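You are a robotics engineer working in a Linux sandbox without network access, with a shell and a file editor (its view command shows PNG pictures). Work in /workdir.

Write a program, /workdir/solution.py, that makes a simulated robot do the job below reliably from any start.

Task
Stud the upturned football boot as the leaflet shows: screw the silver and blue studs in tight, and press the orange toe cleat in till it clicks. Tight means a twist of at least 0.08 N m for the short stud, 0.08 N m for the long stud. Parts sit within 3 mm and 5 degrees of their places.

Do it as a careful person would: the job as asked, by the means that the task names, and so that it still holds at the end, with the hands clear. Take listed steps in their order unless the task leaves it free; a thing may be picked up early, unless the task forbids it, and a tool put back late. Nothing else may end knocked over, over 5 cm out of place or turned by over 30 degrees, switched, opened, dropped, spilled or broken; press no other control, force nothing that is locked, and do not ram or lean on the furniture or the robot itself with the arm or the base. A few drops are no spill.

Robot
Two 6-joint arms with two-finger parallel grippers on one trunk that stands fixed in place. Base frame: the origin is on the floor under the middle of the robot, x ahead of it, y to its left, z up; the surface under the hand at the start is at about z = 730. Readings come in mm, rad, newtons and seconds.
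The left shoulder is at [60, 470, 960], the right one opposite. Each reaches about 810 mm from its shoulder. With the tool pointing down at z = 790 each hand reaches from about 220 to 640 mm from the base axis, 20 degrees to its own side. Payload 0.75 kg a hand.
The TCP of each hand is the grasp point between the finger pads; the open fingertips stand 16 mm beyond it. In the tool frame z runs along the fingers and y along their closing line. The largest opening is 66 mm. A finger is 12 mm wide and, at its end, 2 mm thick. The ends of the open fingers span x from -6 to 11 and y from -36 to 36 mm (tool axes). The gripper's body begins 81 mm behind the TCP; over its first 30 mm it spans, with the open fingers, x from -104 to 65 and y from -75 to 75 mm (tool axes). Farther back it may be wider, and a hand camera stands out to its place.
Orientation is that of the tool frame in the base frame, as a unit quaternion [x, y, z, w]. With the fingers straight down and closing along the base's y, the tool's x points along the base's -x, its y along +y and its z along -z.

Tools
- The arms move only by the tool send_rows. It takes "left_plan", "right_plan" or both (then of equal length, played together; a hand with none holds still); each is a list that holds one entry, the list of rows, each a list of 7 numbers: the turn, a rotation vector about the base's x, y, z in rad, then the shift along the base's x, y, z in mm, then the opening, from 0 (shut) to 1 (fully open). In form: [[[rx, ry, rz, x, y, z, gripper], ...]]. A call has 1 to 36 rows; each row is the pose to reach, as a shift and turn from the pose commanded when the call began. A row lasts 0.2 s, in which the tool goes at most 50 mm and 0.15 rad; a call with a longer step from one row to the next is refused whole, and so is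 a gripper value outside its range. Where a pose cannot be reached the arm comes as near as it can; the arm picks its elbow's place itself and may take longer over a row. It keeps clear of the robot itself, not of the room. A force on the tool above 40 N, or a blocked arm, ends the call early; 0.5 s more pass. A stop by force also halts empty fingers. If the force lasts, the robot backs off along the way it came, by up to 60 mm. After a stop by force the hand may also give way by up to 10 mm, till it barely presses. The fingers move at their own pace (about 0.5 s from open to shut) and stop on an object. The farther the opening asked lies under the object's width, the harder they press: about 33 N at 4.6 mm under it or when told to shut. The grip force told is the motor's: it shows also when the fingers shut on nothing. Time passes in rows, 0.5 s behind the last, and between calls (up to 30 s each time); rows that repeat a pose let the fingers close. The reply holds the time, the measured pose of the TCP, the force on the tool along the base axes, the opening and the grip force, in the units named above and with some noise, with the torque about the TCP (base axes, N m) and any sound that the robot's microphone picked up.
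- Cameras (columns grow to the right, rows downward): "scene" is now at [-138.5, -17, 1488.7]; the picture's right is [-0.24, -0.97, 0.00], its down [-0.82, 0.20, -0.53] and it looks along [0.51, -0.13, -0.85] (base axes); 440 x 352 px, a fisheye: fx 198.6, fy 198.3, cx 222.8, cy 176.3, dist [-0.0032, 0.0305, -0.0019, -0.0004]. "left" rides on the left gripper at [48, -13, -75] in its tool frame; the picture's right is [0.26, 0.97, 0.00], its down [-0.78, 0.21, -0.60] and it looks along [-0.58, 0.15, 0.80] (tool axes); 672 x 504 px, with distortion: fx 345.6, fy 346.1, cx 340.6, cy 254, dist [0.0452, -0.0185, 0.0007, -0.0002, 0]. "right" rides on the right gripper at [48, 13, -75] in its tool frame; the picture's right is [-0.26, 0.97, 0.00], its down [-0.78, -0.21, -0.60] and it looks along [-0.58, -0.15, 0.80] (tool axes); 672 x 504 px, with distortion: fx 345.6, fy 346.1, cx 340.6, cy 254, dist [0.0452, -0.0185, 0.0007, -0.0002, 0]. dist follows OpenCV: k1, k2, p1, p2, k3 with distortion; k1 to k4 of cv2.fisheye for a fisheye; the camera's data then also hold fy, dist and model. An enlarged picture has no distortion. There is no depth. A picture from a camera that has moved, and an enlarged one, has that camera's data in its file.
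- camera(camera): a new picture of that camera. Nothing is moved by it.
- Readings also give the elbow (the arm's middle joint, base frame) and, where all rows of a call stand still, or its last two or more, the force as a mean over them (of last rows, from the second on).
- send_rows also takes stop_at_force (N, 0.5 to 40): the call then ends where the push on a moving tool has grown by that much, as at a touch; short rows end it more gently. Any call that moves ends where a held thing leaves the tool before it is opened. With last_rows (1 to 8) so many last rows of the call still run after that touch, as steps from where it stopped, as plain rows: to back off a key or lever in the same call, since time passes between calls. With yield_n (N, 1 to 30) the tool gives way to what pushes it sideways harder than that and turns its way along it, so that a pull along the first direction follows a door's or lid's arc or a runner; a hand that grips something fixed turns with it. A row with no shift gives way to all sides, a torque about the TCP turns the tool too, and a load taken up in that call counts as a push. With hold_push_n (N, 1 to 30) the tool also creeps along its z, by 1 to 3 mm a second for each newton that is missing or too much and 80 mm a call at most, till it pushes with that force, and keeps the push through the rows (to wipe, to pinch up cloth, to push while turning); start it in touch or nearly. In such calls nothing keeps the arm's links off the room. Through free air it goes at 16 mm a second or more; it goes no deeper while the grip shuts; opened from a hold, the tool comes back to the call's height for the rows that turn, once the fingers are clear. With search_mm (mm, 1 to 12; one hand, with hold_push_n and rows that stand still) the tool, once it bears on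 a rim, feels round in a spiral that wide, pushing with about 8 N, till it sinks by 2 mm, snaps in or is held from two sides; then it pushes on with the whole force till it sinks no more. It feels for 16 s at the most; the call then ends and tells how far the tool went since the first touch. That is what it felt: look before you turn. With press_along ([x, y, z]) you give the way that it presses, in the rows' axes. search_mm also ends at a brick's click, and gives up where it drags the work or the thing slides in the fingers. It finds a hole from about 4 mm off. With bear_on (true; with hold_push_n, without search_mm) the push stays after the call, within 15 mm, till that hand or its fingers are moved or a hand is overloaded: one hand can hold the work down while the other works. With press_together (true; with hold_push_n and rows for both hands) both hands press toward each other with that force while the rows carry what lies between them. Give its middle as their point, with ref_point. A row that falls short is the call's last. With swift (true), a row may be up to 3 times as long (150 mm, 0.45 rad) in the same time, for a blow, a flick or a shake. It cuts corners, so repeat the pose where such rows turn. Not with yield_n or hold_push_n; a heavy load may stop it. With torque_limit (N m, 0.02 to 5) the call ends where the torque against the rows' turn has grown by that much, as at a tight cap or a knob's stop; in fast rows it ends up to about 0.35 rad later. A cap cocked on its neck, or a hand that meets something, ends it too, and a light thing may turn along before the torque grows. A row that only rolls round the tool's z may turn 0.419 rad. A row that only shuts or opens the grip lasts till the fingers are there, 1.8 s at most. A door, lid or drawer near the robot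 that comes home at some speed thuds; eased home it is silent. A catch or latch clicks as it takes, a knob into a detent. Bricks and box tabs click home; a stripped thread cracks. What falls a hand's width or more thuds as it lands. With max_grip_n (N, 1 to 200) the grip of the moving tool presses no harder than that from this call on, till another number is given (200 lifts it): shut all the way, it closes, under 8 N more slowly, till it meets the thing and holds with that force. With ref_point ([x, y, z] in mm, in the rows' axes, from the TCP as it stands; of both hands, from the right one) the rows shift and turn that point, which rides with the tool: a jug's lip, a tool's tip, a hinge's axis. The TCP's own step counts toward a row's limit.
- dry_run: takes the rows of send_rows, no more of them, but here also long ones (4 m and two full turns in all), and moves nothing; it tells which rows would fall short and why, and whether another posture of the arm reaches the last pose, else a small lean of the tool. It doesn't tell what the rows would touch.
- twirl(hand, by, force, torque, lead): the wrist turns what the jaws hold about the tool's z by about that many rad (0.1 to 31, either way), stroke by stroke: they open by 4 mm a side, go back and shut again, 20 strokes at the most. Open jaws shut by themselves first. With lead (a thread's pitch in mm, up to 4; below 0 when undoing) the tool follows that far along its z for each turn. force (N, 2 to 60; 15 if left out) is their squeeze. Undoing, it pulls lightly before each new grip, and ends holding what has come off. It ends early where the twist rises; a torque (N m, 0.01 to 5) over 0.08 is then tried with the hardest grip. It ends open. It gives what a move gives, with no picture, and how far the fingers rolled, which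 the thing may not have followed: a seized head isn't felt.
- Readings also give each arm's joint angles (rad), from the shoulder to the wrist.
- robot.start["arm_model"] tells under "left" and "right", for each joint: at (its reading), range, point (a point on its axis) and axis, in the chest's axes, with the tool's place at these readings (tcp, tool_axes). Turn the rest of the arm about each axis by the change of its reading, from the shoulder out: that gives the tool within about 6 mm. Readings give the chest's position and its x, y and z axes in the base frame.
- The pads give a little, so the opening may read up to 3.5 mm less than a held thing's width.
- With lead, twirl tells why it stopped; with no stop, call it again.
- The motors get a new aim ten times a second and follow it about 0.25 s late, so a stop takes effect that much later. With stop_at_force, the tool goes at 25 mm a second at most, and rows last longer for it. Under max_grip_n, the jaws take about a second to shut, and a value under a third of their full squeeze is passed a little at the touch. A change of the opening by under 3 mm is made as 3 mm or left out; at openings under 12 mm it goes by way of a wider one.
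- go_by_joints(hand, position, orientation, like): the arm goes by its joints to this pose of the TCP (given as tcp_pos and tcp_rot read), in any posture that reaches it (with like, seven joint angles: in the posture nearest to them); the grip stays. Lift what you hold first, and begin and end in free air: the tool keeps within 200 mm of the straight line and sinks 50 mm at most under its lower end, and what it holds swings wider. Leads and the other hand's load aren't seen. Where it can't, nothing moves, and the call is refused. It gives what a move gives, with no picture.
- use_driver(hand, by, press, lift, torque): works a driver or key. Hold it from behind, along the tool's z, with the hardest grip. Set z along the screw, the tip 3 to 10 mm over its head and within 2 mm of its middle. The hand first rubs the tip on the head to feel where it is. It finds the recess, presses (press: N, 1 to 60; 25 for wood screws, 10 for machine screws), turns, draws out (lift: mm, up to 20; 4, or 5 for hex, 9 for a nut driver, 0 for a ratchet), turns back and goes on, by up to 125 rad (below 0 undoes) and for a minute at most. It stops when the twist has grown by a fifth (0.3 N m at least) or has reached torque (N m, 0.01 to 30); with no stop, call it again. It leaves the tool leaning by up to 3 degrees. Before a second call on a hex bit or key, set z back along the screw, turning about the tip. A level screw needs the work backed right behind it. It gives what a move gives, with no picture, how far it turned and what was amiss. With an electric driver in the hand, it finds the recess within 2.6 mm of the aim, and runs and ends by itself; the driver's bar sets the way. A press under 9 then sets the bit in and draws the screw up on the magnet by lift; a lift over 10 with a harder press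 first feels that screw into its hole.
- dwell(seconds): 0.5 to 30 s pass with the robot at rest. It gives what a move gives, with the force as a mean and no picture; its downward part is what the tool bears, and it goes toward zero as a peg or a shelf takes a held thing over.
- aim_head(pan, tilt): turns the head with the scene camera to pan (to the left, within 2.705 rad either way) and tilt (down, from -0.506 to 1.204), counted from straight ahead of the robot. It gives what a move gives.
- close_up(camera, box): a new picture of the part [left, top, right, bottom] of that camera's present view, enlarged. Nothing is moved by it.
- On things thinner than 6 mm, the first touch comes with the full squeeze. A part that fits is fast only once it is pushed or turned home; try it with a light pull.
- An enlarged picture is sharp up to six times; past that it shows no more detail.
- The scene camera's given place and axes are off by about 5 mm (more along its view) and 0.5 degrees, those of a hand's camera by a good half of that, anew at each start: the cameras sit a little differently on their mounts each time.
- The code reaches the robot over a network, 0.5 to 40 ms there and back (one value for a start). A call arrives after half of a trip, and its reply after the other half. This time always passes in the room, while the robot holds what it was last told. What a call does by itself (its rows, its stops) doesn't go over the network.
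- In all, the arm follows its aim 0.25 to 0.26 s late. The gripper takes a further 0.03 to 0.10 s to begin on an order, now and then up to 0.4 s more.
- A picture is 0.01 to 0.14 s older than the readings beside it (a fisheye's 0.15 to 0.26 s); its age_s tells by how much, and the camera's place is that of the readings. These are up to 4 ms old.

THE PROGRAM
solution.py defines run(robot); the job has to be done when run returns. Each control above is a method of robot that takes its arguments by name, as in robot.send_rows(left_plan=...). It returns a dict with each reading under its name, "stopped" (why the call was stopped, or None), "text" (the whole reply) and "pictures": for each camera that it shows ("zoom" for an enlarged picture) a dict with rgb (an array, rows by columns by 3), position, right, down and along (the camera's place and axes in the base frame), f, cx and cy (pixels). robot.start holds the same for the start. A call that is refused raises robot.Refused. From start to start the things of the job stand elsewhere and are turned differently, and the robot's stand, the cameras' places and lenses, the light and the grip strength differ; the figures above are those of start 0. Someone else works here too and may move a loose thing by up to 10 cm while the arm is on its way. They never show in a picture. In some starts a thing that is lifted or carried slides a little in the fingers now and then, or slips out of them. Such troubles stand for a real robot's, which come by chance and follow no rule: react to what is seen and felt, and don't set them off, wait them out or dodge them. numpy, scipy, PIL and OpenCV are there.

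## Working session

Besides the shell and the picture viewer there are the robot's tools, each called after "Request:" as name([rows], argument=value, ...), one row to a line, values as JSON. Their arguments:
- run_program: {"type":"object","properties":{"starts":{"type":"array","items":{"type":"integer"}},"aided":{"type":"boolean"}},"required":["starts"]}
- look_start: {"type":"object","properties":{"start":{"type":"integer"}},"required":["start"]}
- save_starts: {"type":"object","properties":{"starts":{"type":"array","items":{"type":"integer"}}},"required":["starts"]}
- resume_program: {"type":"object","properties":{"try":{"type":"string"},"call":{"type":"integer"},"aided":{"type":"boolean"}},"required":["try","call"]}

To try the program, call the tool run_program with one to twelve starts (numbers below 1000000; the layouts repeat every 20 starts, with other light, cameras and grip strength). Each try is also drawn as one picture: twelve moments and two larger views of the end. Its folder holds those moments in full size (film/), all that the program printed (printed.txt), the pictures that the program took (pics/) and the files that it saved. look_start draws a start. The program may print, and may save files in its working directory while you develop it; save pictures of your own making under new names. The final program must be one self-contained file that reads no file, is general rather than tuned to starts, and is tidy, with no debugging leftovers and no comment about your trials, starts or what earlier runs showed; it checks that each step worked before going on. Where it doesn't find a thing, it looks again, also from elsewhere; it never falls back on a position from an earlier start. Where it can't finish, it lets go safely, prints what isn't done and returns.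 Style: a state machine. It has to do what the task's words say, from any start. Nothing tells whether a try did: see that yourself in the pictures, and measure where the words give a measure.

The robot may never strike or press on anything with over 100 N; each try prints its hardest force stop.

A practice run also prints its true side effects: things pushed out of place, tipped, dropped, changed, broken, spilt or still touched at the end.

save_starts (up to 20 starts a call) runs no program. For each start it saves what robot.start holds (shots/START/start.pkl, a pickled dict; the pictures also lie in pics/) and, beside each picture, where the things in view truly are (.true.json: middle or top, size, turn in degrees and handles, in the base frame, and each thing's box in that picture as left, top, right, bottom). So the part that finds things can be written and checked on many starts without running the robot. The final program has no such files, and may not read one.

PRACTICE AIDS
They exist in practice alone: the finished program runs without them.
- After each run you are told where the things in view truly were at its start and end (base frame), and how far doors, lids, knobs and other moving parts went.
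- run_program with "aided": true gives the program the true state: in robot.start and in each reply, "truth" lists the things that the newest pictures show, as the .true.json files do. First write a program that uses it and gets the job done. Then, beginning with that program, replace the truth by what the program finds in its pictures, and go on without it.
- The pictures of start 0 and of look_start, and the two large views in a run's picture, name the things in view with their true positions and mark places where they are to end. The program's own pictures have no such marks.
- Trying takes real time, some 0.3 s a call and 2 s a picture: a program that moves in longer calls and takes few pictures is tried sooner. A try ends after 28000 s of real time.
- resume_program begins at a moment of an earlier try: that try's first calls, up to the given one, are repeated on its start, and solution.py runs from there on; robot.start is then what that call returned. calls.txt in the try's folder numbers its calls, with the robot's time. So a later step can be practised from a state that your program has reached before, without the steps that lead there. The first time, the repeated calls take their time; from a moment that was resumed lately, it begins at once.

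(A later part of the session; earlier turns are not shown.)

```bash
cd /workdir; cat dev/mk; wc -l src/*.py; cat src/a_head.py src/b_vision.py
```

```text
#!/bin/bash
cd /workdir; cat src/*.py > solution.py
if [ -n "$1" ]; then cat dev/hooks.py dev/$1.py >> solution.py; fi
if [ -n "$2" ]; then echo "RESUME = '$(base64 -w0 $2)'" >> solution.py; fi
python -m py_compile solution.py
   84 src/a_head.py
  342 src/b_vision.py
  297 src/c_arm.py
  471 src/d_job.py
 1194 total
"""Stud the upturned football boot: silver studs, blue studs, then the orange toe cleat.

The sockets lie beyond the reach of a hand that points straight down, so every part is gripped
with a leaning hand, and a stud is screwed in by swinging that hand round the stud's axis, one
flat of the hexagon at a time. Each arm first calibrates its joints and its camera on the boot's
sockets. Lengths are in mm; azimuths, tilts and yaws are in degrees.
"""
import math

import cv2
import numpy as np
from scipy.ndimage import map_coordinates
from scipy.spatial.transform import Rotation

UP = np.array([0.0, 0.0, 1.0])

# The sole's sockets (along it from heel to toe, across it) and the part that each one takes.
SOLE = np.array([[171, 29], [171, -31], [119, 29], [119, -27], [0, 21], [0, -21], [212, -4]], float)
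TAKES = ["short"] * 4 + ["long"] * 2 + ["cleat"]
NAMES = {"short": "silver stud", "long": "blue stud", "cleat": "toe cleat"}

# Round shapes as (radius, height) from the part's shoulder, or from the top of a socket's boss.
PROFILE = {
    "short": [(7.8, 8.0), (6.3, 11.0), (4.0, 13.0)],
    "long": [(7.8, 8.0), (6.2, 17.0), (4.0, 19.0)],
    "cleat": [(8.0, 0.0), (8.0, 8.0), (5.0, 12.0)],
    "boss": [(11.1, -6.0), (9.5, 0.0)],
}
STUDS = ("short", "long")
FLATS, HEX_RADIUS, HEX_HEIGHT, MOUTH_RADIUS = 16.0, 9.238, 8.0, 4.5

TABLE = 730.0
BENCH = np.array([[200, -520], [820, 520]])  # the part of the table that is searched

TIP = np.array([8.5, 0.0, 15.8])  # the fingertips' lower corner in the tool frame
JOINTS = [0, 1, 3, 4, 5, 6]  # the readings that belong to real joints
FULL_OPENING = 66.0


class Trouble(Exception):
    """A step did not work."""


# ---------------------------------------------------------------- geometry

def rot(vector):
    return cv2.Rodrigues(np.array(vector, float))[0]


def rotvec(R):
    return Rotation.from_matrix(R).as_rotvec()


def spin(degrees):
    return rot(UP * math.radians(degrees))


def unit(v):
    return v / np.maximum(np.linalg.norm(v, axis=-1, keepdims=True), 1e-9)


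def ring(n):
    a = np.arange(n) * 2 * np.pi / n
    return np.c_[np.cos(a), np.sin(a), np.zeros(n)]


def bearing(v):
    return math.degrees(math.atan2(v[1], v[0]))


def wrap(angle, period):
    return (angle + period / 2) % period - period / 2


def leaning(azimuth, tilt):
    """Tool orientation with the fingers leaning toward the azimuth and the camera beneath them."""
    return spin(azimuth) @ rot([0, math.pi - math.radians(tilt), 0])


def slant(R):
    """Angle between a frame's z and the vertical."""
    return math.degrees(math.acos(min(1.0, R[2, 2])))


# ---------------------------------------------------------------- vision

class View:
    """A picture and the camera that took it."""

    def __init__(self, picture, place=None):
        self.rgb = picture["rgb"]
        self.size = np.array(self.rgb.shape[1::-1])
        axes = np.column_stack([picture["right"], picture["down"], picture["along"]])
        self.eye, self.R = place or (np.array(picture["position"], float), Rotation.from_matrix(axes).as_matrix())
        self.f = np.array([picture["f"], picture.get("fy", picture["f"])])
        self.centre = np.array([picture["cx"], picture["cy"]])
        self.dist = picture["dist"] if picture.get("model") == "radial" else None
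        self.smooth = blur(self.rgb.astype(np.float32), 0.8)

    def distort(self, x):
        if self.dist is None:
            return x
        k1, k2, p1, p2, k3 = self.dist
        a, b, r2 = x[..., 0], x[..., 1], np.minimum((x * x).sum(-1), 2.5)
        k = 1 + r2 * (k1 + r2 * (k2 + r2 * k3))
        return np.stack([a * k + 2 * p1 * a * b + p2 * (r2 + 2 * a * a),
                         b * k + p1 * (r2 + 2 * b * b) + 2 * p2 * a * b], -1)

    def project(self, points):
        local = (points - self.eye) @ self.R
        return self.distort(local[..., :2] / np.maximum(local[..., 2:], 1e-3)) * self.f + self.centre

    def ray(self, pixels):
        """Directions through the pixels, scaled to a depth of one."""
        x = seen = (np.asarray(pixels, float) - self.centre) / self.f
        for _ in range(4):
            x = x + seen - self.distort(x)
        return np.concatenate([x, np.ones_like(x[..., :1])], -1) @ self.R.T

    def on_level(self, pixels, z):
        rays = self.ray(pixels)
        return self.eye + rays * (z - self.eye[2]) / np.minimum(rays[..., 2:], -1e-3)

    def depth(self, points):
        return (points - self.eye) @ self.R[:, 2]

    def scale(self, point):
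        """Pixels per mm at the point."""
        return self.f[0] / max(self.depth(point), 1.0)

    def inside(self, pixels, margin=2):
        return ((pixels > margin) & (pixels < self.size - 1 - margin)).all(-1)

    def plan(self, z):
        """The log colours of the bench as if seen from above at level z, a pixel to 2 mm."""
        x, y = np.meshgrid(*(np.arange(low, high, 2.0) for low, high in BENCH.T), indexing="ij")
        points = np.dstack([x, y, np.full_like(x, z)])
        pixels = self.project(points).astype(np.float32)
        seen = self.inside(pixels) & (self.depth(points) > 0.6 * np.linalg.norm(points - self.eye, axis=2))
        colours = cv2.remap(self.smooth, pixels, None, cv2.INTER_LINEAR, borderMode=cv2.BORDER_REPLICATE)
        return points, np.log(colours + 12), seen

    def normals(self, points, tangents):
        pixels = self.project(points)
        t = unit(self.project(points + 0.05 * tangents) - pixels)
        return pixels, np.c_[-t[:, 1], t[:, 0]]

    def find_edges(self, pixels, normals, reach, polarity=None):
        """The strongest edge along each normal: its pixel, its contrast and whether there is one."""
        steps = np.arange(-reach - 1, reach + 1.01, 0.5)
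        at = pixels[:, None] + steps[:, None] * normals[:, None]
        colours = np.stack([map_coordinates(self.smooth[..., k], [at[..., 1], at[..., 0]], order=1, mode="nearest")
                            for k in range(3)], -1)
        change, steps = colours[:, 2:] - colours[:, :-2], steps[1:-1]
        contrast = np.linalg.norm(change, axis=2)
        if polarity is not None:
            contrast *= np.where(polarity[:, None] * change.sum(2) < 0, 0.15, 1)
        j = np.clip((contrast * (1 - 0.4 * (steps / (reach + 1)) ** 2)).argmax(1), 1, len(steps) - 2)
        a, b, c = (contrast[np.arange(len(j)), j + k] for k in (-1, 0, 1))
        offset = steps[j] + 0.25 * (a - c) / np.minimum(a - 2 * b + c, -1e-6)
        found = (b >= a) & (b >= c) & (b > 4) & self.inside(pixels, reach + 2)
        return pixels + offset[:, None] * normals, b, found


def blur(image, sigma):
    return cv2.GaussianBlur(image, (0, 0), sigma)


def summits(score, least, count):
    """Indices of the highest local peaks, best first."""
    rows, columns = np.nonzero((score == cv2.dilate(score, np.ones((9, 9)))) & (score > least))
    order = np.argsort(-score[rows, columns])[:count]
    return rows[order], columns[order]


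def find_sockets(view):
    """The tops of the seven bosses, from their pattern of dark spots on the white sole, or None."""
    level = TABLE + 120
    points, colours, seen = view.plan(level)
    blue = np.exp(colours[..., 2])
    darkness = (cv2.morphologyEx(blur(blue, 1), cv2.MORPH_CLOSE, np.ones((17, 17))) - blur(blue, 2)) * seen
    at = summits(darkness, 20, 120)
    spots, strength, model = points[at][:, :2] @ [1, 1j], darkness[at], SOLE @ [1, 1j]
    best, best_score = None, 0
    for heel in spots:
        for stretch in (spots - heel) / (model[0] - model[5]):
            if abs(abs(stretch) - 1) > 0.15:
                continue
            miss = np.abs(heel + stretch * (model - model[5])[:, None] - spots)
            score = (strength[miss.argmin(1)] * np.maximum(1 - (miss.min(1) / 8) ** 2, 0)).sum()
            if miss.min(1).max() < 7 and score > best_score:
                best, best_score = spots[miss.argmin(1)], score
    if best is None:
        return None
    (stretch, origin), *_ = np.linalg.lstsq(np.c_[model, np.ones(len(model))], best, rcond=None)
    flat = origin + stretch * model
    return view.eye + (np.c_[flat.real, flat.imag, np.full(len(flat), level)] - view.eye) / abs(stretch)


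def find_blobs(view, kind):
    """Places that stand out from the wood all round them by the part's colour, best first."""
    points, colours, seen = view.plan(TABLE + 25)
    blueness = colours[..., 2] - colours[..., 0]
    tint = blur(-blueness if kind == "cleat" else blueness, 1.8)
    around = np.sort([np.roll(tint, shift, (0, 1)) for shift in np.round(10 * ring(12)[:, :2]).astype(int)], 0)
    contrast = (tint - around[-3]) * seen
    at = summits(contrast, 0.5 if kind == "long" else 0.12, 12)
    lit = np.exp(blur(colours.max(2), 6))[at] > 60
    return points[at][lit & ((contrast[at] < 0.8) | (kind != "short"))]


def boss_edges(top, eye):
    """Points and tangents of a boss's rims, and where they must run from dark to light."""
    (base_radius, base_z), (top_radius, _) = PROFILE["boss"]
    out = ring(40)
    along = np.cross(UP, out)
    upper, lower = top + top_radius * out, top + base_radius * out + base_z * UP
    facing = ((out + UP * (top_radius - base_radius) / base_z) * unit(eye - upper)).sum(1)
    near = facing > 0.12
    polarity = np.r_[facing <= -0.05, np.ones(near.sum())]
    return np.vstack([upper, lower[near]]), np.vstack([along, along[near]]), polarity


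def boss_peaks(view, top, radius):
    """Pixels within the radius of the expected one that look like a boss, with score and size."""
    points, tangents, polarity = boss_edges(top, view.eye)
    pixels, normals = view.normals(points, tangents)
    expected, size = view.project(top), np.ptp(pixels[:, 0])
    k = min(1.0, 22 / size)
    grey = cv2.resize(view.smooth[..., 2], None, fx=k, fy=k, interpolation=cv2.INTER_AREA)
    grey = blur(np.log(grey + 25), 0.8)
    slope = np.array([cv2.Sobel(grey, cv2.CV_32F, 1, 0), cv2.Sobel(grey, cv2.CV_32F, 0, 1)])
    slope /= np.hypot(*slope) + 0.25
    weight = np.where(polarity > 0, 1, 0.3)
    x, y = np.clip(np.round((pixels - expected) * k).astype(int) + 20, 0, 40).T
    score = 0
    for image, normal in zip(slope, normals.T):
        kernel = np.zeros((41, 41), np.float32)
        np.add.at(kernel, (y, x), normal * weight / weight.sum())
        score = score + cv2.filter2D(image, -1, kernel, borderType=cv2.BORDER_CONSTANT)
    y, x = np.nonzero((score == cv2.dilate(score, np.ones((7, 7)))) & (score > 0.3))
    peaks = [(p, s, size) for p, s in zip((np.c_[x, y] + 0.5) / k - 0.5, score[y, x])
             if np.linalg.norm(p - expected) < radius]
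    return sorted(peaks, key=lambda peak: -peak[1])[:10]


def match_sockets(view, sockets, spread):
    """The pixel of each socket that can be told, found as one pattern."""
    expected = view.project(sockets)
    peaks = []
    for k, top in enumerate(sockets):
        if view.depth(top) > 40 and view.inside(expected[k], -40):
            radius = 2.6 * view.f[0] * math.hypot(spread[1], spread[0] / view.depth(top))
            peaks += [(k, complex(*p), score, size) for p, score, size in boss_peaks(view, top, radius)]
    z = expected @ [1, 1j]
    best, best_score = {}, 0
    for i, (k1, p1, _, _) in enumerate(peaks):
        for k2, p2, _, _ in peaks[i + 1:]:
            stretch = (p2 - p1) / (z[k2] - z[k1]) if k1 != k2 else 0
            if abs(stretch - 1) > 0.25:
                continue
            match = {}
            for k, p, score, size in peaks:
                room = 0.3 * size + 0.05 * min(abs(z[k] - z[k1]), abs(z[k] - z[k2]))
                miss = abs(p - p1 - stretch * (z[k] - z[k1])) / room
                value = (score - 0.2) * (1 - 0.5 * miss * miss)
                if miss < 1 and value > match.get(k, (0,))[0]:
                    match[k] = (value, p)
            total = sum(value for value, _ in match.values()) - abs(stretch - 1)
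            if total > best_score:
                best, best_score = match, total
    return {k: (p.real, p.imag) for k, (_, p) in best.items()}


def align(view, pose, prior, spread, points, pixels, normals, sigma, rounds=3):
    """Robust steps that lay a body's points on the lines through the pixels; also the misses."""
    (p, R), weight = pose, 1 / np.array(spread, float) ** 2
    for _ in range(rounds):
        arms = points @ R.T
        seen = view.project(p + arms)
        miss = ((seen - pixels) * normals).sum(1) / sigma
        nudges = [*np.eye(3), *(np.cross(axis, arms) / 100 for axis in np.eye(3))]
        J = np.column_stack([((view.project(p + arms + 0.01 * d) - seen) * normals).sum(1) / sigma for d in nudges])
        J *= np.repeat([100, 10000], 3)
        trust = 0.3 / (1 + miss * miss) ** 2
        step = -np.linalg.solve((J.T * trust) @ J + np.diag(weight),
                                J.T @ (trust * miss) + weight * np.r_[p - prior[0], rotvec(R @ prior[1].T)])
        p, R = p + step[:3], rot(step[3:]) @ R
    return (p, R), miss


def fit_boot(view, sockets, spread):
    """Where the sockets' middle lies in this view and how the sole is turned from the expected."""
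    match = match_sockets(view, sockets, spread)
    if len(match) < 4:
        return None
    middle = sockets.mean(0)
    pose = prior = (middle, np.eye(3))
    spread = [spread[0] + spread[1] * view.depth(middle)] * 3 + [spread[1]] * 3
    points, pixels = np.repeat(sockets[list(match)] - middle, 2, 0), np.repeat(list(match.values()), 2, 0)
    for sigma in (60, 20, 6):
        pose, _ = align(view, pose, prior, np.multiply(spread, 10), points, pixels, np.tile(np.eye(2), (len(match), 1)), sigma)
    for reach in (4, 3, 2, 1.5, 1.5):
        p, R = pose
        edges = [boss_edges(top - middle, (view.eye - p) @ R) for top in sockets]
        owner = np.concatenate([[k] * len(e[0]) for k, e in enumerate(edges)])
        points, tangents, polarity = (np.concatenate(e) for e in zip(*edges))
        expected, normals = view.normals(p + points @ R.T, tangents @ R.T)
        pixels, _, found = view.find_edges(expected, normals, reach, polarity)
        outer = found & (polarity > 0)
        if outer.sum() < 50:
            return None
        glare = np.median(((pixels - expected) * normals).sum(1)[outer])
        pixels -= glare * normals * polarity[:, None]
        sigma = np.where(polarity[found] > 0, 0.4, 0.6) * reach
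        pose, miss = align(view, pose, prior, spread, points[found], pixels[found], normals[found], sigma)
    share = np.bincount(owner[found][np.abs(miss) < 0.75], minlength=len(sockets)) / np.bincount(owner)
    return pose if (share > 0.5).sum() >= 5 else None


def part_edges(kind, eye):
    """Points and tangents of the edges of a part that the eye sees, all in the part's frame."""
    profile = np.array(PROFILE[kind])
    circles = [profile[0], profile[-1]]
    if kind == "boss":
        circles.append((MOUTH_RADIUS, 0.0))
    if kind == "cleat" and math.hypot(*eye[:2]) > eye[2] / 2:
        del circles[0]  # from the side its foot is lost against its own boss, which is orange too
    lines = []
    for (r0, z0), (r1, z1) in zip(profile, profile[1:]):
        cosine = (r0 + (r1 - r0) / (z1 - z0) * (eye[2] - z0)) / math.hypot(*eye[:2])
        for side in (-1, 1) if abs(cosine) < 1 else ():
            out = spin(bearing(eye) + side * math.degrees(math.acos(cosine)))[:, 0]
            lines.append((r0 * out + z0 * UP, r1 * out + z1 * UP))
    if kind in STUDS:
        corners, rise = HEX_RADIUS * ring(6), HEX_HEIGHT * UP
        for a, b in zip(corners, np.roll(corners, 1, 0)):
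            lines += [(a, b), (a + rise, b + rise), (a, a + rise)]
    points = [r * ring(int(6 * r)) + z * UP for r, z in circles]
    tangents = [np.cross(UP, ring(int(6 * r))) for r, _ in circles]
    for a, b in lines:
        n = max(2, int(np.linalg.norm(b - a) / 0.8))
        points.append(a + np.outer((np.arange(n) + 0.5) / n, b - a))
        tangents.append(np.tile(unit(b - a), (n, 1)))
    points, tangents = np.vstack(points), np.vstack(tangents)
    sight = points[:, None] + unit(eye - points)[:, None] * np.arange(0.5, 22, 0.75)[:, None]
    z, radius = sight[..., 2], np.hypot(sight[..., 0], sight[..., 1])
    solid = radius < np.interp(z, profile[:, 1], profile[:, 0], left=0, right=0) - 0.08
    if kind in STUDS:
        solid |= (z > 0) & (z < HEX_HEIGHT) & ((sight @ ring(12)[1::2].T).max(-1) < FLATS / 2 - 0.05)
    seen = ~solid.any(1)
    return points[seen], tangents[seen]


def seen_edges(view, kind, pose, cover):
    """The part's edges that the picture can show, outside the covering polygon if there is one."""
    p, R = pose
    points, tangents = part_edges(kind, (view.eye - p) @ R)
    pixels, normals = view.normals(p + points @ R.T, tangents @ R.T)
    free = [cover is None or cv2.pointPolygonTest(cover, tuple(pixel), True) < -3 for pixel in pixels]
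    return points[free], pixels[free], normals[free]


def outline(view, kind, pose):
    """The polygon that a part covers in the picture."""
    shape = [(3.2, -6.0), (HEX_RADIUS, 0.0), (HEX_RADIUS, HEX_HEIGHT), PROFILE[kind][-1]]
    points = np.vstack([r * ring(12) + z * UP for r, z in shape])
    return cv2.convexHull(view.project(pose[0] + points @ pose[1].T).astype(np.float32))


def kind_by_colour(view, pose):
    """Tells orange, silver and blue apart on the body of a part."""
    points = pose[0] + np.vstack([5 * ring(12) + z * UP for z in (2, 5, 8)])
    columns, rows = np.clip(view.project(points), 0, view.size - 1).astype(int).T
    red, _, blue = np.log(view.smooth[rows, columns] + 12).T
    return ("cleat", "short", "long")[np.searchsorted([-1.05, 0.2], np.median(blue - red))]


def seek_part(view, kind, p, turns, radius, cover=None):
    """Score and pose of the best match of the part's edges within the radius of p, at p's depth."""
    scale = view.scale(p)
    k = min(1.0, 2.2 / scale)
    small = cv2.resize(view.smooth, None, fx=k, fy=k, interpolation=cv2.INTER_AREA)
    small = blur(np.log(small + 25), 0.7)
    gx, gy = cv2.Sobel(small, cv2.CV_32F, 1, 0), cv2.Sobel(small, cv2.CV_32F, 0, 1)
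    field = np.array([(gx * gx - gy * gy).sum(2), (2 * gx * gy).sum(2)]) / ((gx * gx + gy * gy).sum(2) + 0.08)
    grid = (np.dstack(np.indices(small.shape[:2])[::-1]) + 0.5) / k - 0.5
    expected = view.project(p)
    near = np.linalg.norm(grid - expected, axis=2) < radius * scale
    best = (0.0, (p, turns[0]))
    for R in turns:
        _, pixels, normals = seen_edges(view, kind, (p, R), cover)
        x, y = np.clip(np.round((pixels - expected) * k).astype(int) + 50, 0, 100).T
        score = 0
        for image, value in zip(field, (normals[:, 0] ** 2 - normals[:, 1] ** 2, 2 * normals.prod(1))):
            kernel = np.zeros((101, 101), np.float32)
            np.add.at(kernel, (y, x), value / max(len(x), 1))
            score = score + cv2.filter2D(image.astype(np.float32), -1, kernel, borderType=cv2.BORDER_CONSTANT) * near
        at = np.unravel_index(score.argmax(), score.shape)
        if score[at] > best[0]:
            best = (score[at], (view.eye + view.ray(grid[at]) * view.depth(p), R))
    return best


def fit_part(view, kind, pose, spread, cover=None):
    """The share of the part's edges that fit, and its pose refined on them."""
    fits = [refine(view, kind, pose, spread, cover, reaches)
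            for reaches in ((1.2, 0.8, 0.5, 0.3, 0.3), (0.5, 0.4, 0.3, 0.3))]
    return max(fits, key=lambda fit: fit[0])


def refine(view, kind, pose, spread, cover, reaches):
    prior = pose
    for mm in reaches:
        reach = max(1.5, mm * view.scale(pose[0]))
        points, expected, normals = seen_edges(view, kind, pose, cover)
        if len(points) < 30:
            return 0.0, prior
        pixels, contrast, found = view.find_edges(expected, normals, reach)
        if found.sum() < 20:
            return 0.0, prior
        sigma = 0.25 * reach * np.sqrt(1 + 10 / contrast[found])
        pose, miss = align(view, pose, prior, spread, points[found], pixels[found], normals[found], sigma)
    return (np.abs(miss) < 1.2).sum() / len(points), pose
```

```bash
cd /workdir; cat src/c_arm.py
```

```text
# ---------------------------------------------------------------- arms

class Chain:
    """The kinematics of one arm as its motors know them."""

    def __init__(self, start, name):
        model = start["arm_model"][name]
        origin, axes = np.array(start["chest position"]), np.array(start["chest axes"])
        self.at = np.array(model["at"])[JOINTS]
        self.points = np.array(model["point"])[JOINTS] @ axes + origin
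        self.axes = unit(np.array(model["axis"])[JOINTS] @ axes)
        self.tcp = np.array(model["tcp"]) @ axes + origin
        self.tool = Rotation.from_matrix((np.array(model["tool_axes"]) @ axes).T).as_matrix()
        self.wrist = (self.points[4] - self.tcp) @ self.tool

    def forward(self, q):
        """The TCP, the tool's axes, and each joint's point and axis."""
        R, t, points, axes = np.eye(3), np.zeros(3), [], []
        for point, axis, angle in zip(self.points, self.axes, q - self.at):
            points.append(R @ point + t)
            axes.append(R @ axis)
            R = R @ rot(axis * angle)
            t = points[-1] - R @ point
        return R @ self.tcp + t, R @ self.tool, np.array(points), np.array(axes)

    def jacobian(self, q, point=np.zeros(3)):
        p, R, points, axes = self.forward(q)
        return np.vstack([np.cross(axes, p + R @ point - points).T, axes.T])

    def inverse(self, p, R):
        """Joint angles for the pose with the elbow up and the wrist unflipped, or None."""
        shoulder, elbow, wrist = self.points[[1, 2, 4]]
        a, b = np.linalg.norm(elbow - shoulder), np.linalg.norm(wrist - elbow)
        reach = p + R @ self.wrist - shoulder
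        if not 100 < np.linalg.norm(reach) < a + b - 0.5:
            return None

        def first_three(d):
            c = np.linalg.norm(d)
            lift = math.asin(d[2] / c) + math.acos((a * a + c * c - b * b) / (2 * a * c))
            bend = math.acos((a * a + b * b - c * c) / (2 * a * b))
            return np.array([math.atan2(d[1], d[0]) * self.axes[0, 2], -lift, -bend])

        q = np.r_[self.at[:3] + first_three(reach) - first_three(wrist - shoulder), 0, 0, 0]
        _, straight, _, axes = self.forward(q)
        basis = np.column_stack([axes[3], axes[4], np.cross(axes[3], axes[4])])
        q[3:] = Rotation.from_matrix(basis.T @ R @ straight.T @ basis).as_euler("XYX")
        q[5] *= np.sign(axes[3] @ axes[5])
        weight = np.repeat([1, 200], 3)
        for _ in range(3):
            p1, R1, _, _ = self.forward(q)
            J = self.jacobian(q) * weight[:, None]
            q = q + np.linalg.solve(J.T @ J + 4 * np.eye(6), J.T @ (np.r_[p - p1, rotvec(R @ R1.T)] * weight))
        return q

    def fuse(self, reply, name):
        """Joint angles from the readings of the joints, the TCP and the elbow together."""
        q = np.array(reply[name + "_joint angles"])[JOINTS]
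        p, R, points, axes = self.forward(q)
        turn = rotvec(Rotation.from_quat(reply[name + "_tcp_rot"]).as_matrix() @ R.T)
        elbow = np.cross(axes, points[2] - points).T * [1, 1, 0, 0, 0, 0]
        noise = np.repeat([0.12, 0.0012, 0.1, 0.001, 0.001], 3)
        A = np.vstack([self.jacobian(q), elbow, np.eye(6)]) / noise[:, None]
        b = np.r_[reply[name + "_tcp_pos"] - p, turn, reply[name + "_elbow"] - points[2], np.zeros(6)] / noise
        return q + np.linalg.lstsq(A, b, rcond=None)[0]


class Hand:
    """One arm, steered by its joints so that their sag and friction can be made up for."""

    LOWEST = np.array([-2.5, -1.0, 0.25, -2.8, 0.15, -2.9])
    HIGHEST = np.array([2.5, 1.19, 2.5, 2.8, 2.0, 2.9])
    # How far joint zeros, camera place, camera turn and the arm's base may be off.
    UNKNOWN = np.repeat([0.05, 0.05, 3.0, 0.006, 15.0], 3)
    # Looks at the boot for calibration: azimuth from the arm's own, tilt, roll and the camera's distance.
    LOOKS = [(0, 25, 0, 220), (0, 35, -20, 220), (-30, 35, -40, 230), (-45, 35, -40, 190), (-40, 35, 30, 230),
             (0, 20, 20, 190), (30, 35, 40, 230), (45, 25, 40, 250), (45, 35, 0, 190)]
    # A joint's lag behind its aim when it last turned backward, and when it last turned forward.
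    LAG = np.array([[2, 50, 15, 3, 4, 3], [-2, 6, 1, -3, -3, -3]]) / 1000
    STIFFNESS = np.array([180, 180, 300, 130, 130, 130])  # N m per rad

    def __init__(self, robot, name):
        self.robot, self.name, self.side = robot, name, 1 if name == "left" else -1
        self.chain = Chain(robot.start, name)
        self.errors, self.sightings, self.misfit = np.zeros(15), [], np.zeros(0)
        self.lag, self.push = self.LAG.copy(), np.zeros(6)
        self.read(robot.start)
        self.aim, self.opening = self.q, min(self.width, FULL_OPENING)
        self.lens = View(robot.start["pictures"][name])
        self.mount = (self.lens.eye - self.p) @ self.R, self.R.T @ self.lens.R

    # ---- where things are

    def read(self, reply):
        self.reply, self.q = reply, self.chain.fuse(reply, self.name)
        self.p, self.R = self.pose(self.q, self.errors)
        self.width = reply[self.name + "_width"]

    def pose(self, q, errors):
        p, R, _, _ = self.chain.forward(q + errors[:6])
        return p + errors[12:], R

    def camera(self, q, errors):
        p, R = self.pose(q, errors)
        return p + R @ (self.mount[0] + errors[6:9]), R @ rot(errors[9:12]) @ self.mount[1]

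    def point(self, local=TIP):
        return self.p + self.R @ local

    def azimuth(self):
        return bearing(np.cross(self.R[:, 1], UP))

    def toward(self, point):
        return bearing(point - self.chain.points[1])

    def solve(self, point, R, local=TIP):
        """Joint readings that put the tool's local point on the point, or None."""
        q = self.chain.inverse(point - R @ local - self.errors[12:], R)
        if q is None:
            return None
        q = q - self.errors[:6]
        return q if (q > self.LOWEST).all() and (q < self.HIGHEST).all() else None

    def joints(self, point, R, local=TIP):
        q = self.solve(point, R, local)
        if q is None:
            raise Trouble(f"the {self.name} hand cannot reach {point.round()}")
        return q

    # ---- seeing

    def look(self, point=None, zoom=3):
        """A picture from the calibrated camera, enlarged round the point if one is given."""
        self.read(self.robot.dwell(seconds=0.5))  # pictures are older than readings, so the arm must be still
        place = self.camera(self.q, self.errors)
        if point is None:
            return View(self.robot.camera(camera=self.name)["pictures"][self.name], place)
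        self.lens.eye, self.lens.R = place
        half = self.lens.size / (2 * zoom)
        middle = np.clip(self.lens.project(point), half, self.lens.size - half)
        box = [int(x) for x in (*(middle - half), *(middle + half))]
        return View(self.robot.close_up(camera=self.name, box=box)["pictures"]["zoom"], place)

    def calibrate(self, sockets):
        """Looks at the boot from many sides and fits the arm's errors to what it sees."""
        middle, self.sightings = sockets.mean(0), []
        for azimuth, tilt, roll, distance in self.LOOKS:
            R = leaning(self.toward(middle) + self.side * azimuth, tilt) @ spin(self.side * roll)
            eye = middle - distance * R @ self.mount[1] @ unit(np.array([0, -0.25, 1]))
            if self.solve(eye, R, self.mount[0]) is not None:
                self.travel(eye, R, self.mount[0], FULL_OPENING)
                self.sight_boot(sockets)
        if len(self.sightings) < 5 or (self.misfit < 5).sum() < 5:
            raise Trouble(f"the {self.name} hand has too few good pictures of the boot")

    def sight_boot(self, sockets):
        """Adds a picture of the boot to the calibration, if the boot is found in it."""
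        view = self.look()
        pose = fit_boot(view, sockets, (20, 0.07) if len(self.sightings) < 3 else (6, 0.03))
        if pose is None:
            return
        self.sightings.append((self.q, (pose[0] - view.eye) @ view.R, view.R.T @ pose[1]))

        def misses(errors):
            out = []
            for q, p, R in self.sightings:
                eye, axes = self.camera(q, errors)
                out += [(eye + axes @ p - sockets.mean(0)) / 0.3, rotvec(axes @ R) / 0.0015]
            return np.concatenate(out)

        for softness in (1e4, 1e4, 30, 9, 9):
            miss = misses(self.errors)
            J = np.column_stack([(misses(self.errors + 1e-3 * d) - miss) / 1e-3 for d in np.diag(self.UNKNOWN)])
            trust = 1 / (1 + miss * miss / softness)
            step = np.linalg.solve((J.T * trust) @ J + np.eye(15), J.T @ (trust * miss) + self.errors / self.UNKNOWN)
            self.errors = self.errors - step * self.UNKNOWN
        self.misfit = np.abs(misses(self.errors)).reshape(-1, 6).max(1)
        self.read(self.reply)

    # ---- moving

    def drag(self, q):
        """The middle and the half width of each joint's lag; the shoulder's grows with the reach."""
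        _, _, points, _ = self.chain.forward(q)
        load = np.ones(6)
        load[1] = math.hypot(*(points[4] - points[1])[:2]) / 520
        return load * self.lag.mean(0), load * (self.lag[0] - self.lag[1]) / 2

    def neutral(self, q):
        """The aim at which the arm neither rises nor sinks from q."""
        return q - self.drag(q)[0]

    def plan(self, path, q, aim):
        """Aims that take the joints along the path, from q where they rest under the given aim."""
        middle, band = self.drag(q)
        self.push, aims = np.clip((aim - q + middle) / band, -1, 1), []
        for goal in path:
            self.push = np.clip(self.push + (goal - q) / [0.0004, 0.0006, 0.003, 0.002, 0.0015, 0.004], -1, 1)
            q = goal
            middle, band = self.drag(q)
            aims.append(q - middle + band * self.push)
        return aims

    def learn(self, goal, rate=1.0):
        """Corrects the lags by where the last planned move ended."""
        miss = np.clip(self.q - goal, -0.012, 0.012) * [0.3, 0.7, 0.2, 0.1, 0.15, 0.1] * rate
        self.lag += np.array([self.push == -1, self.push == 1]) * miss
        room = np.array([[1.5, 18, 6, 2, 2, 2], [1.5, 12, 6, 2, 2, 2]]) / 1000
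        self.lag = np.clip(self.lag, self.LAG - room, self.LAG + room)

    def send(self, steps, **options):
        """Runs (aim, opening) steps as rows."""
        rows, last = [], self.aim
        for aim, opening in steps:
            (p0, R0), (p1, R1) = self.chain.forward(last)[:2], self.chain.forward(aim)[:2]
            n = max(1, math.ceil(max(np.linalg.norm(p1 - p0) / 46, np.linalg.norm(rotvec(R1 @ R0.T)) / 0.145)))
            rows += [(last + (aim - last) * i / n, opening) for i in range(1, n + 1)]
            last = aim
        for first in range(0, len(rows), 36):
            p0, R0 = self.chain.forward(self.aim)[:2]
            plan = []
            for aim, opening in rows[first:first + 36]:
                p, R = self.chain.forward(aim)[:2]
                plan.append([*rotvec(R @ R0.T).tolist(), *(p - p0).tolist(), opening / FULL_OPENING])
            self.read(self.robot.send_rows(**{self.name + "_plan": [plan]}, **options))
            self.aim, self.opening = aim, opening
            if self.reply["stopped"]:
                self.aim = self.neutral(self.q)
                raise Trouble(self.reply["stopped"])

    def follow(self, path, opening=None, rate=1.0):
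        opening = self.opening if opening is None else opening
        self.send([(aim, opening) for aim in self.plan(path, self.q, self.aim)])
        self.learn(path[-1], rate)

    def jump(self, q):
        """Goes by the robot's own joint move, which also makes its commanded pose known."""
        aim = self.neutral(q)
        p, R = self.chain.forward(aim)[:2]
        turn = Rotation.from_matrix(R).as_quat().tolist()
        like = np.insert(aim, 2, 0).tolist()
        self.read(self.robot.go_by_joints(hand=self.name, position=p.tolist(), orientation=turn, like=like))
        self.aim = aim

    def travel(self, point, R, local=TIP, opening=None):
        """Goes straight in joint space, which keeps the wrist from flipping."""
        goal = self.joints(point, R, local)
        n = max(1, math.ceil(max(np.abs(goal - self.q) / [0.06, 0.06, 0.09, 0.2, 0.12, 0.2])))
        self.follow([self.q + (goal - self.q) * i / n for i in range(1, n + 1)], opening, 0.3)

    def move(self, point, R, local=TIP, opening=None, step=25.0):
        """Takes the tool's local point along a straight line."""
        start, turn = self.point(local), rotvec(R @ self.R.T)
        n = max(1, math.ceil(max(np.linalg.norm(point - start) / step, np.linalg.norm(turn) / 0.12)))
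        shares = np.arange(1, n + 1) / n
        self.follow([self.joints(start + (point - start) * s, rot(turn * s) @ self.R, local) for s in shares], opening, 0.5)

    def nudge(self, shift, turn, local, rows=1, level=False):
        """A small step, made mainly with the joints that move most surely.

        A level step leaves the shoulder, which has the most friction, alone and lets the height drift.
        """
        weight = 1 / np.array([0.3, 0.3, 1.5 if level else 0.3, 0.012, 0.012, 0.012])
        A = self.chain.jacobian(self.q + self.errors[:6], local) * weight[:, None]
        stiffness = np.diag(1 / np.array([0.05, 1e-5 if level else 0.03, 0.004, 0.01, 0.02, 0.05]) ** 2)
        step = np.linalg.solve(A.T @ A + stiffness, A.T @ (np.r_[shift, turn] * weight))
        self.follow([self.q + step * i / rows for i in range(1, rows + 1)], rate=0.3 * (rows == 1))

    def settle(self, point, R, local=TIP, across=1.2, height=1.2):
        """Trims the pose till it is near enough; the longer that takes, the less exact it need be."""
        for slack in np.linspace(1, 2.5, 14):
            miss, turn = point - self.point(local), rotvec(R @ self.R.T)
            level = abs(miss[2]) < slack * height
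            if level and math.hypot(*miss[:2]) < slack * across and np.linalg.norm(turn) < slack * 0.03:
                return
            if np.linalg.norm(turn) > 0.03 or np.linalg.norm(miss) > 10:
                self.follow([self.joints(point, R, local)], rate=0.5)
            else:
                self.nudge(miss, turn, local, level=level)
        raise Trouble(f"the {self.name} hand does not get to {point.round()}")

    def bear(self, force, q, local):
        """Presses the tool's local point straight down with the force, from the posture q."""
        torque = -self.chain.jacobian(q, local)[2] * force / 1000
        middle, band = self.drag(q)
        aim = q - middle + band * np.clip(torque / 0.05, -1, 1) + torque / self.STIFFNESS
        self.send([((self.aim + aim) / 2, self.opening)] + [(aim, self.opening)] * 2)

    def fingers(self, opening, **options):
        """Opens or shuts the fingers while the arm rests."""
        rest = self.neutral(self.q)
        self.send([(rest, self.opening), (rest, opening)], **options)

    def park(self):
        self.jump(self.joints(np.array([330.0, 340.0 * self.side, 985.0]), leaning(0, 0)))
```

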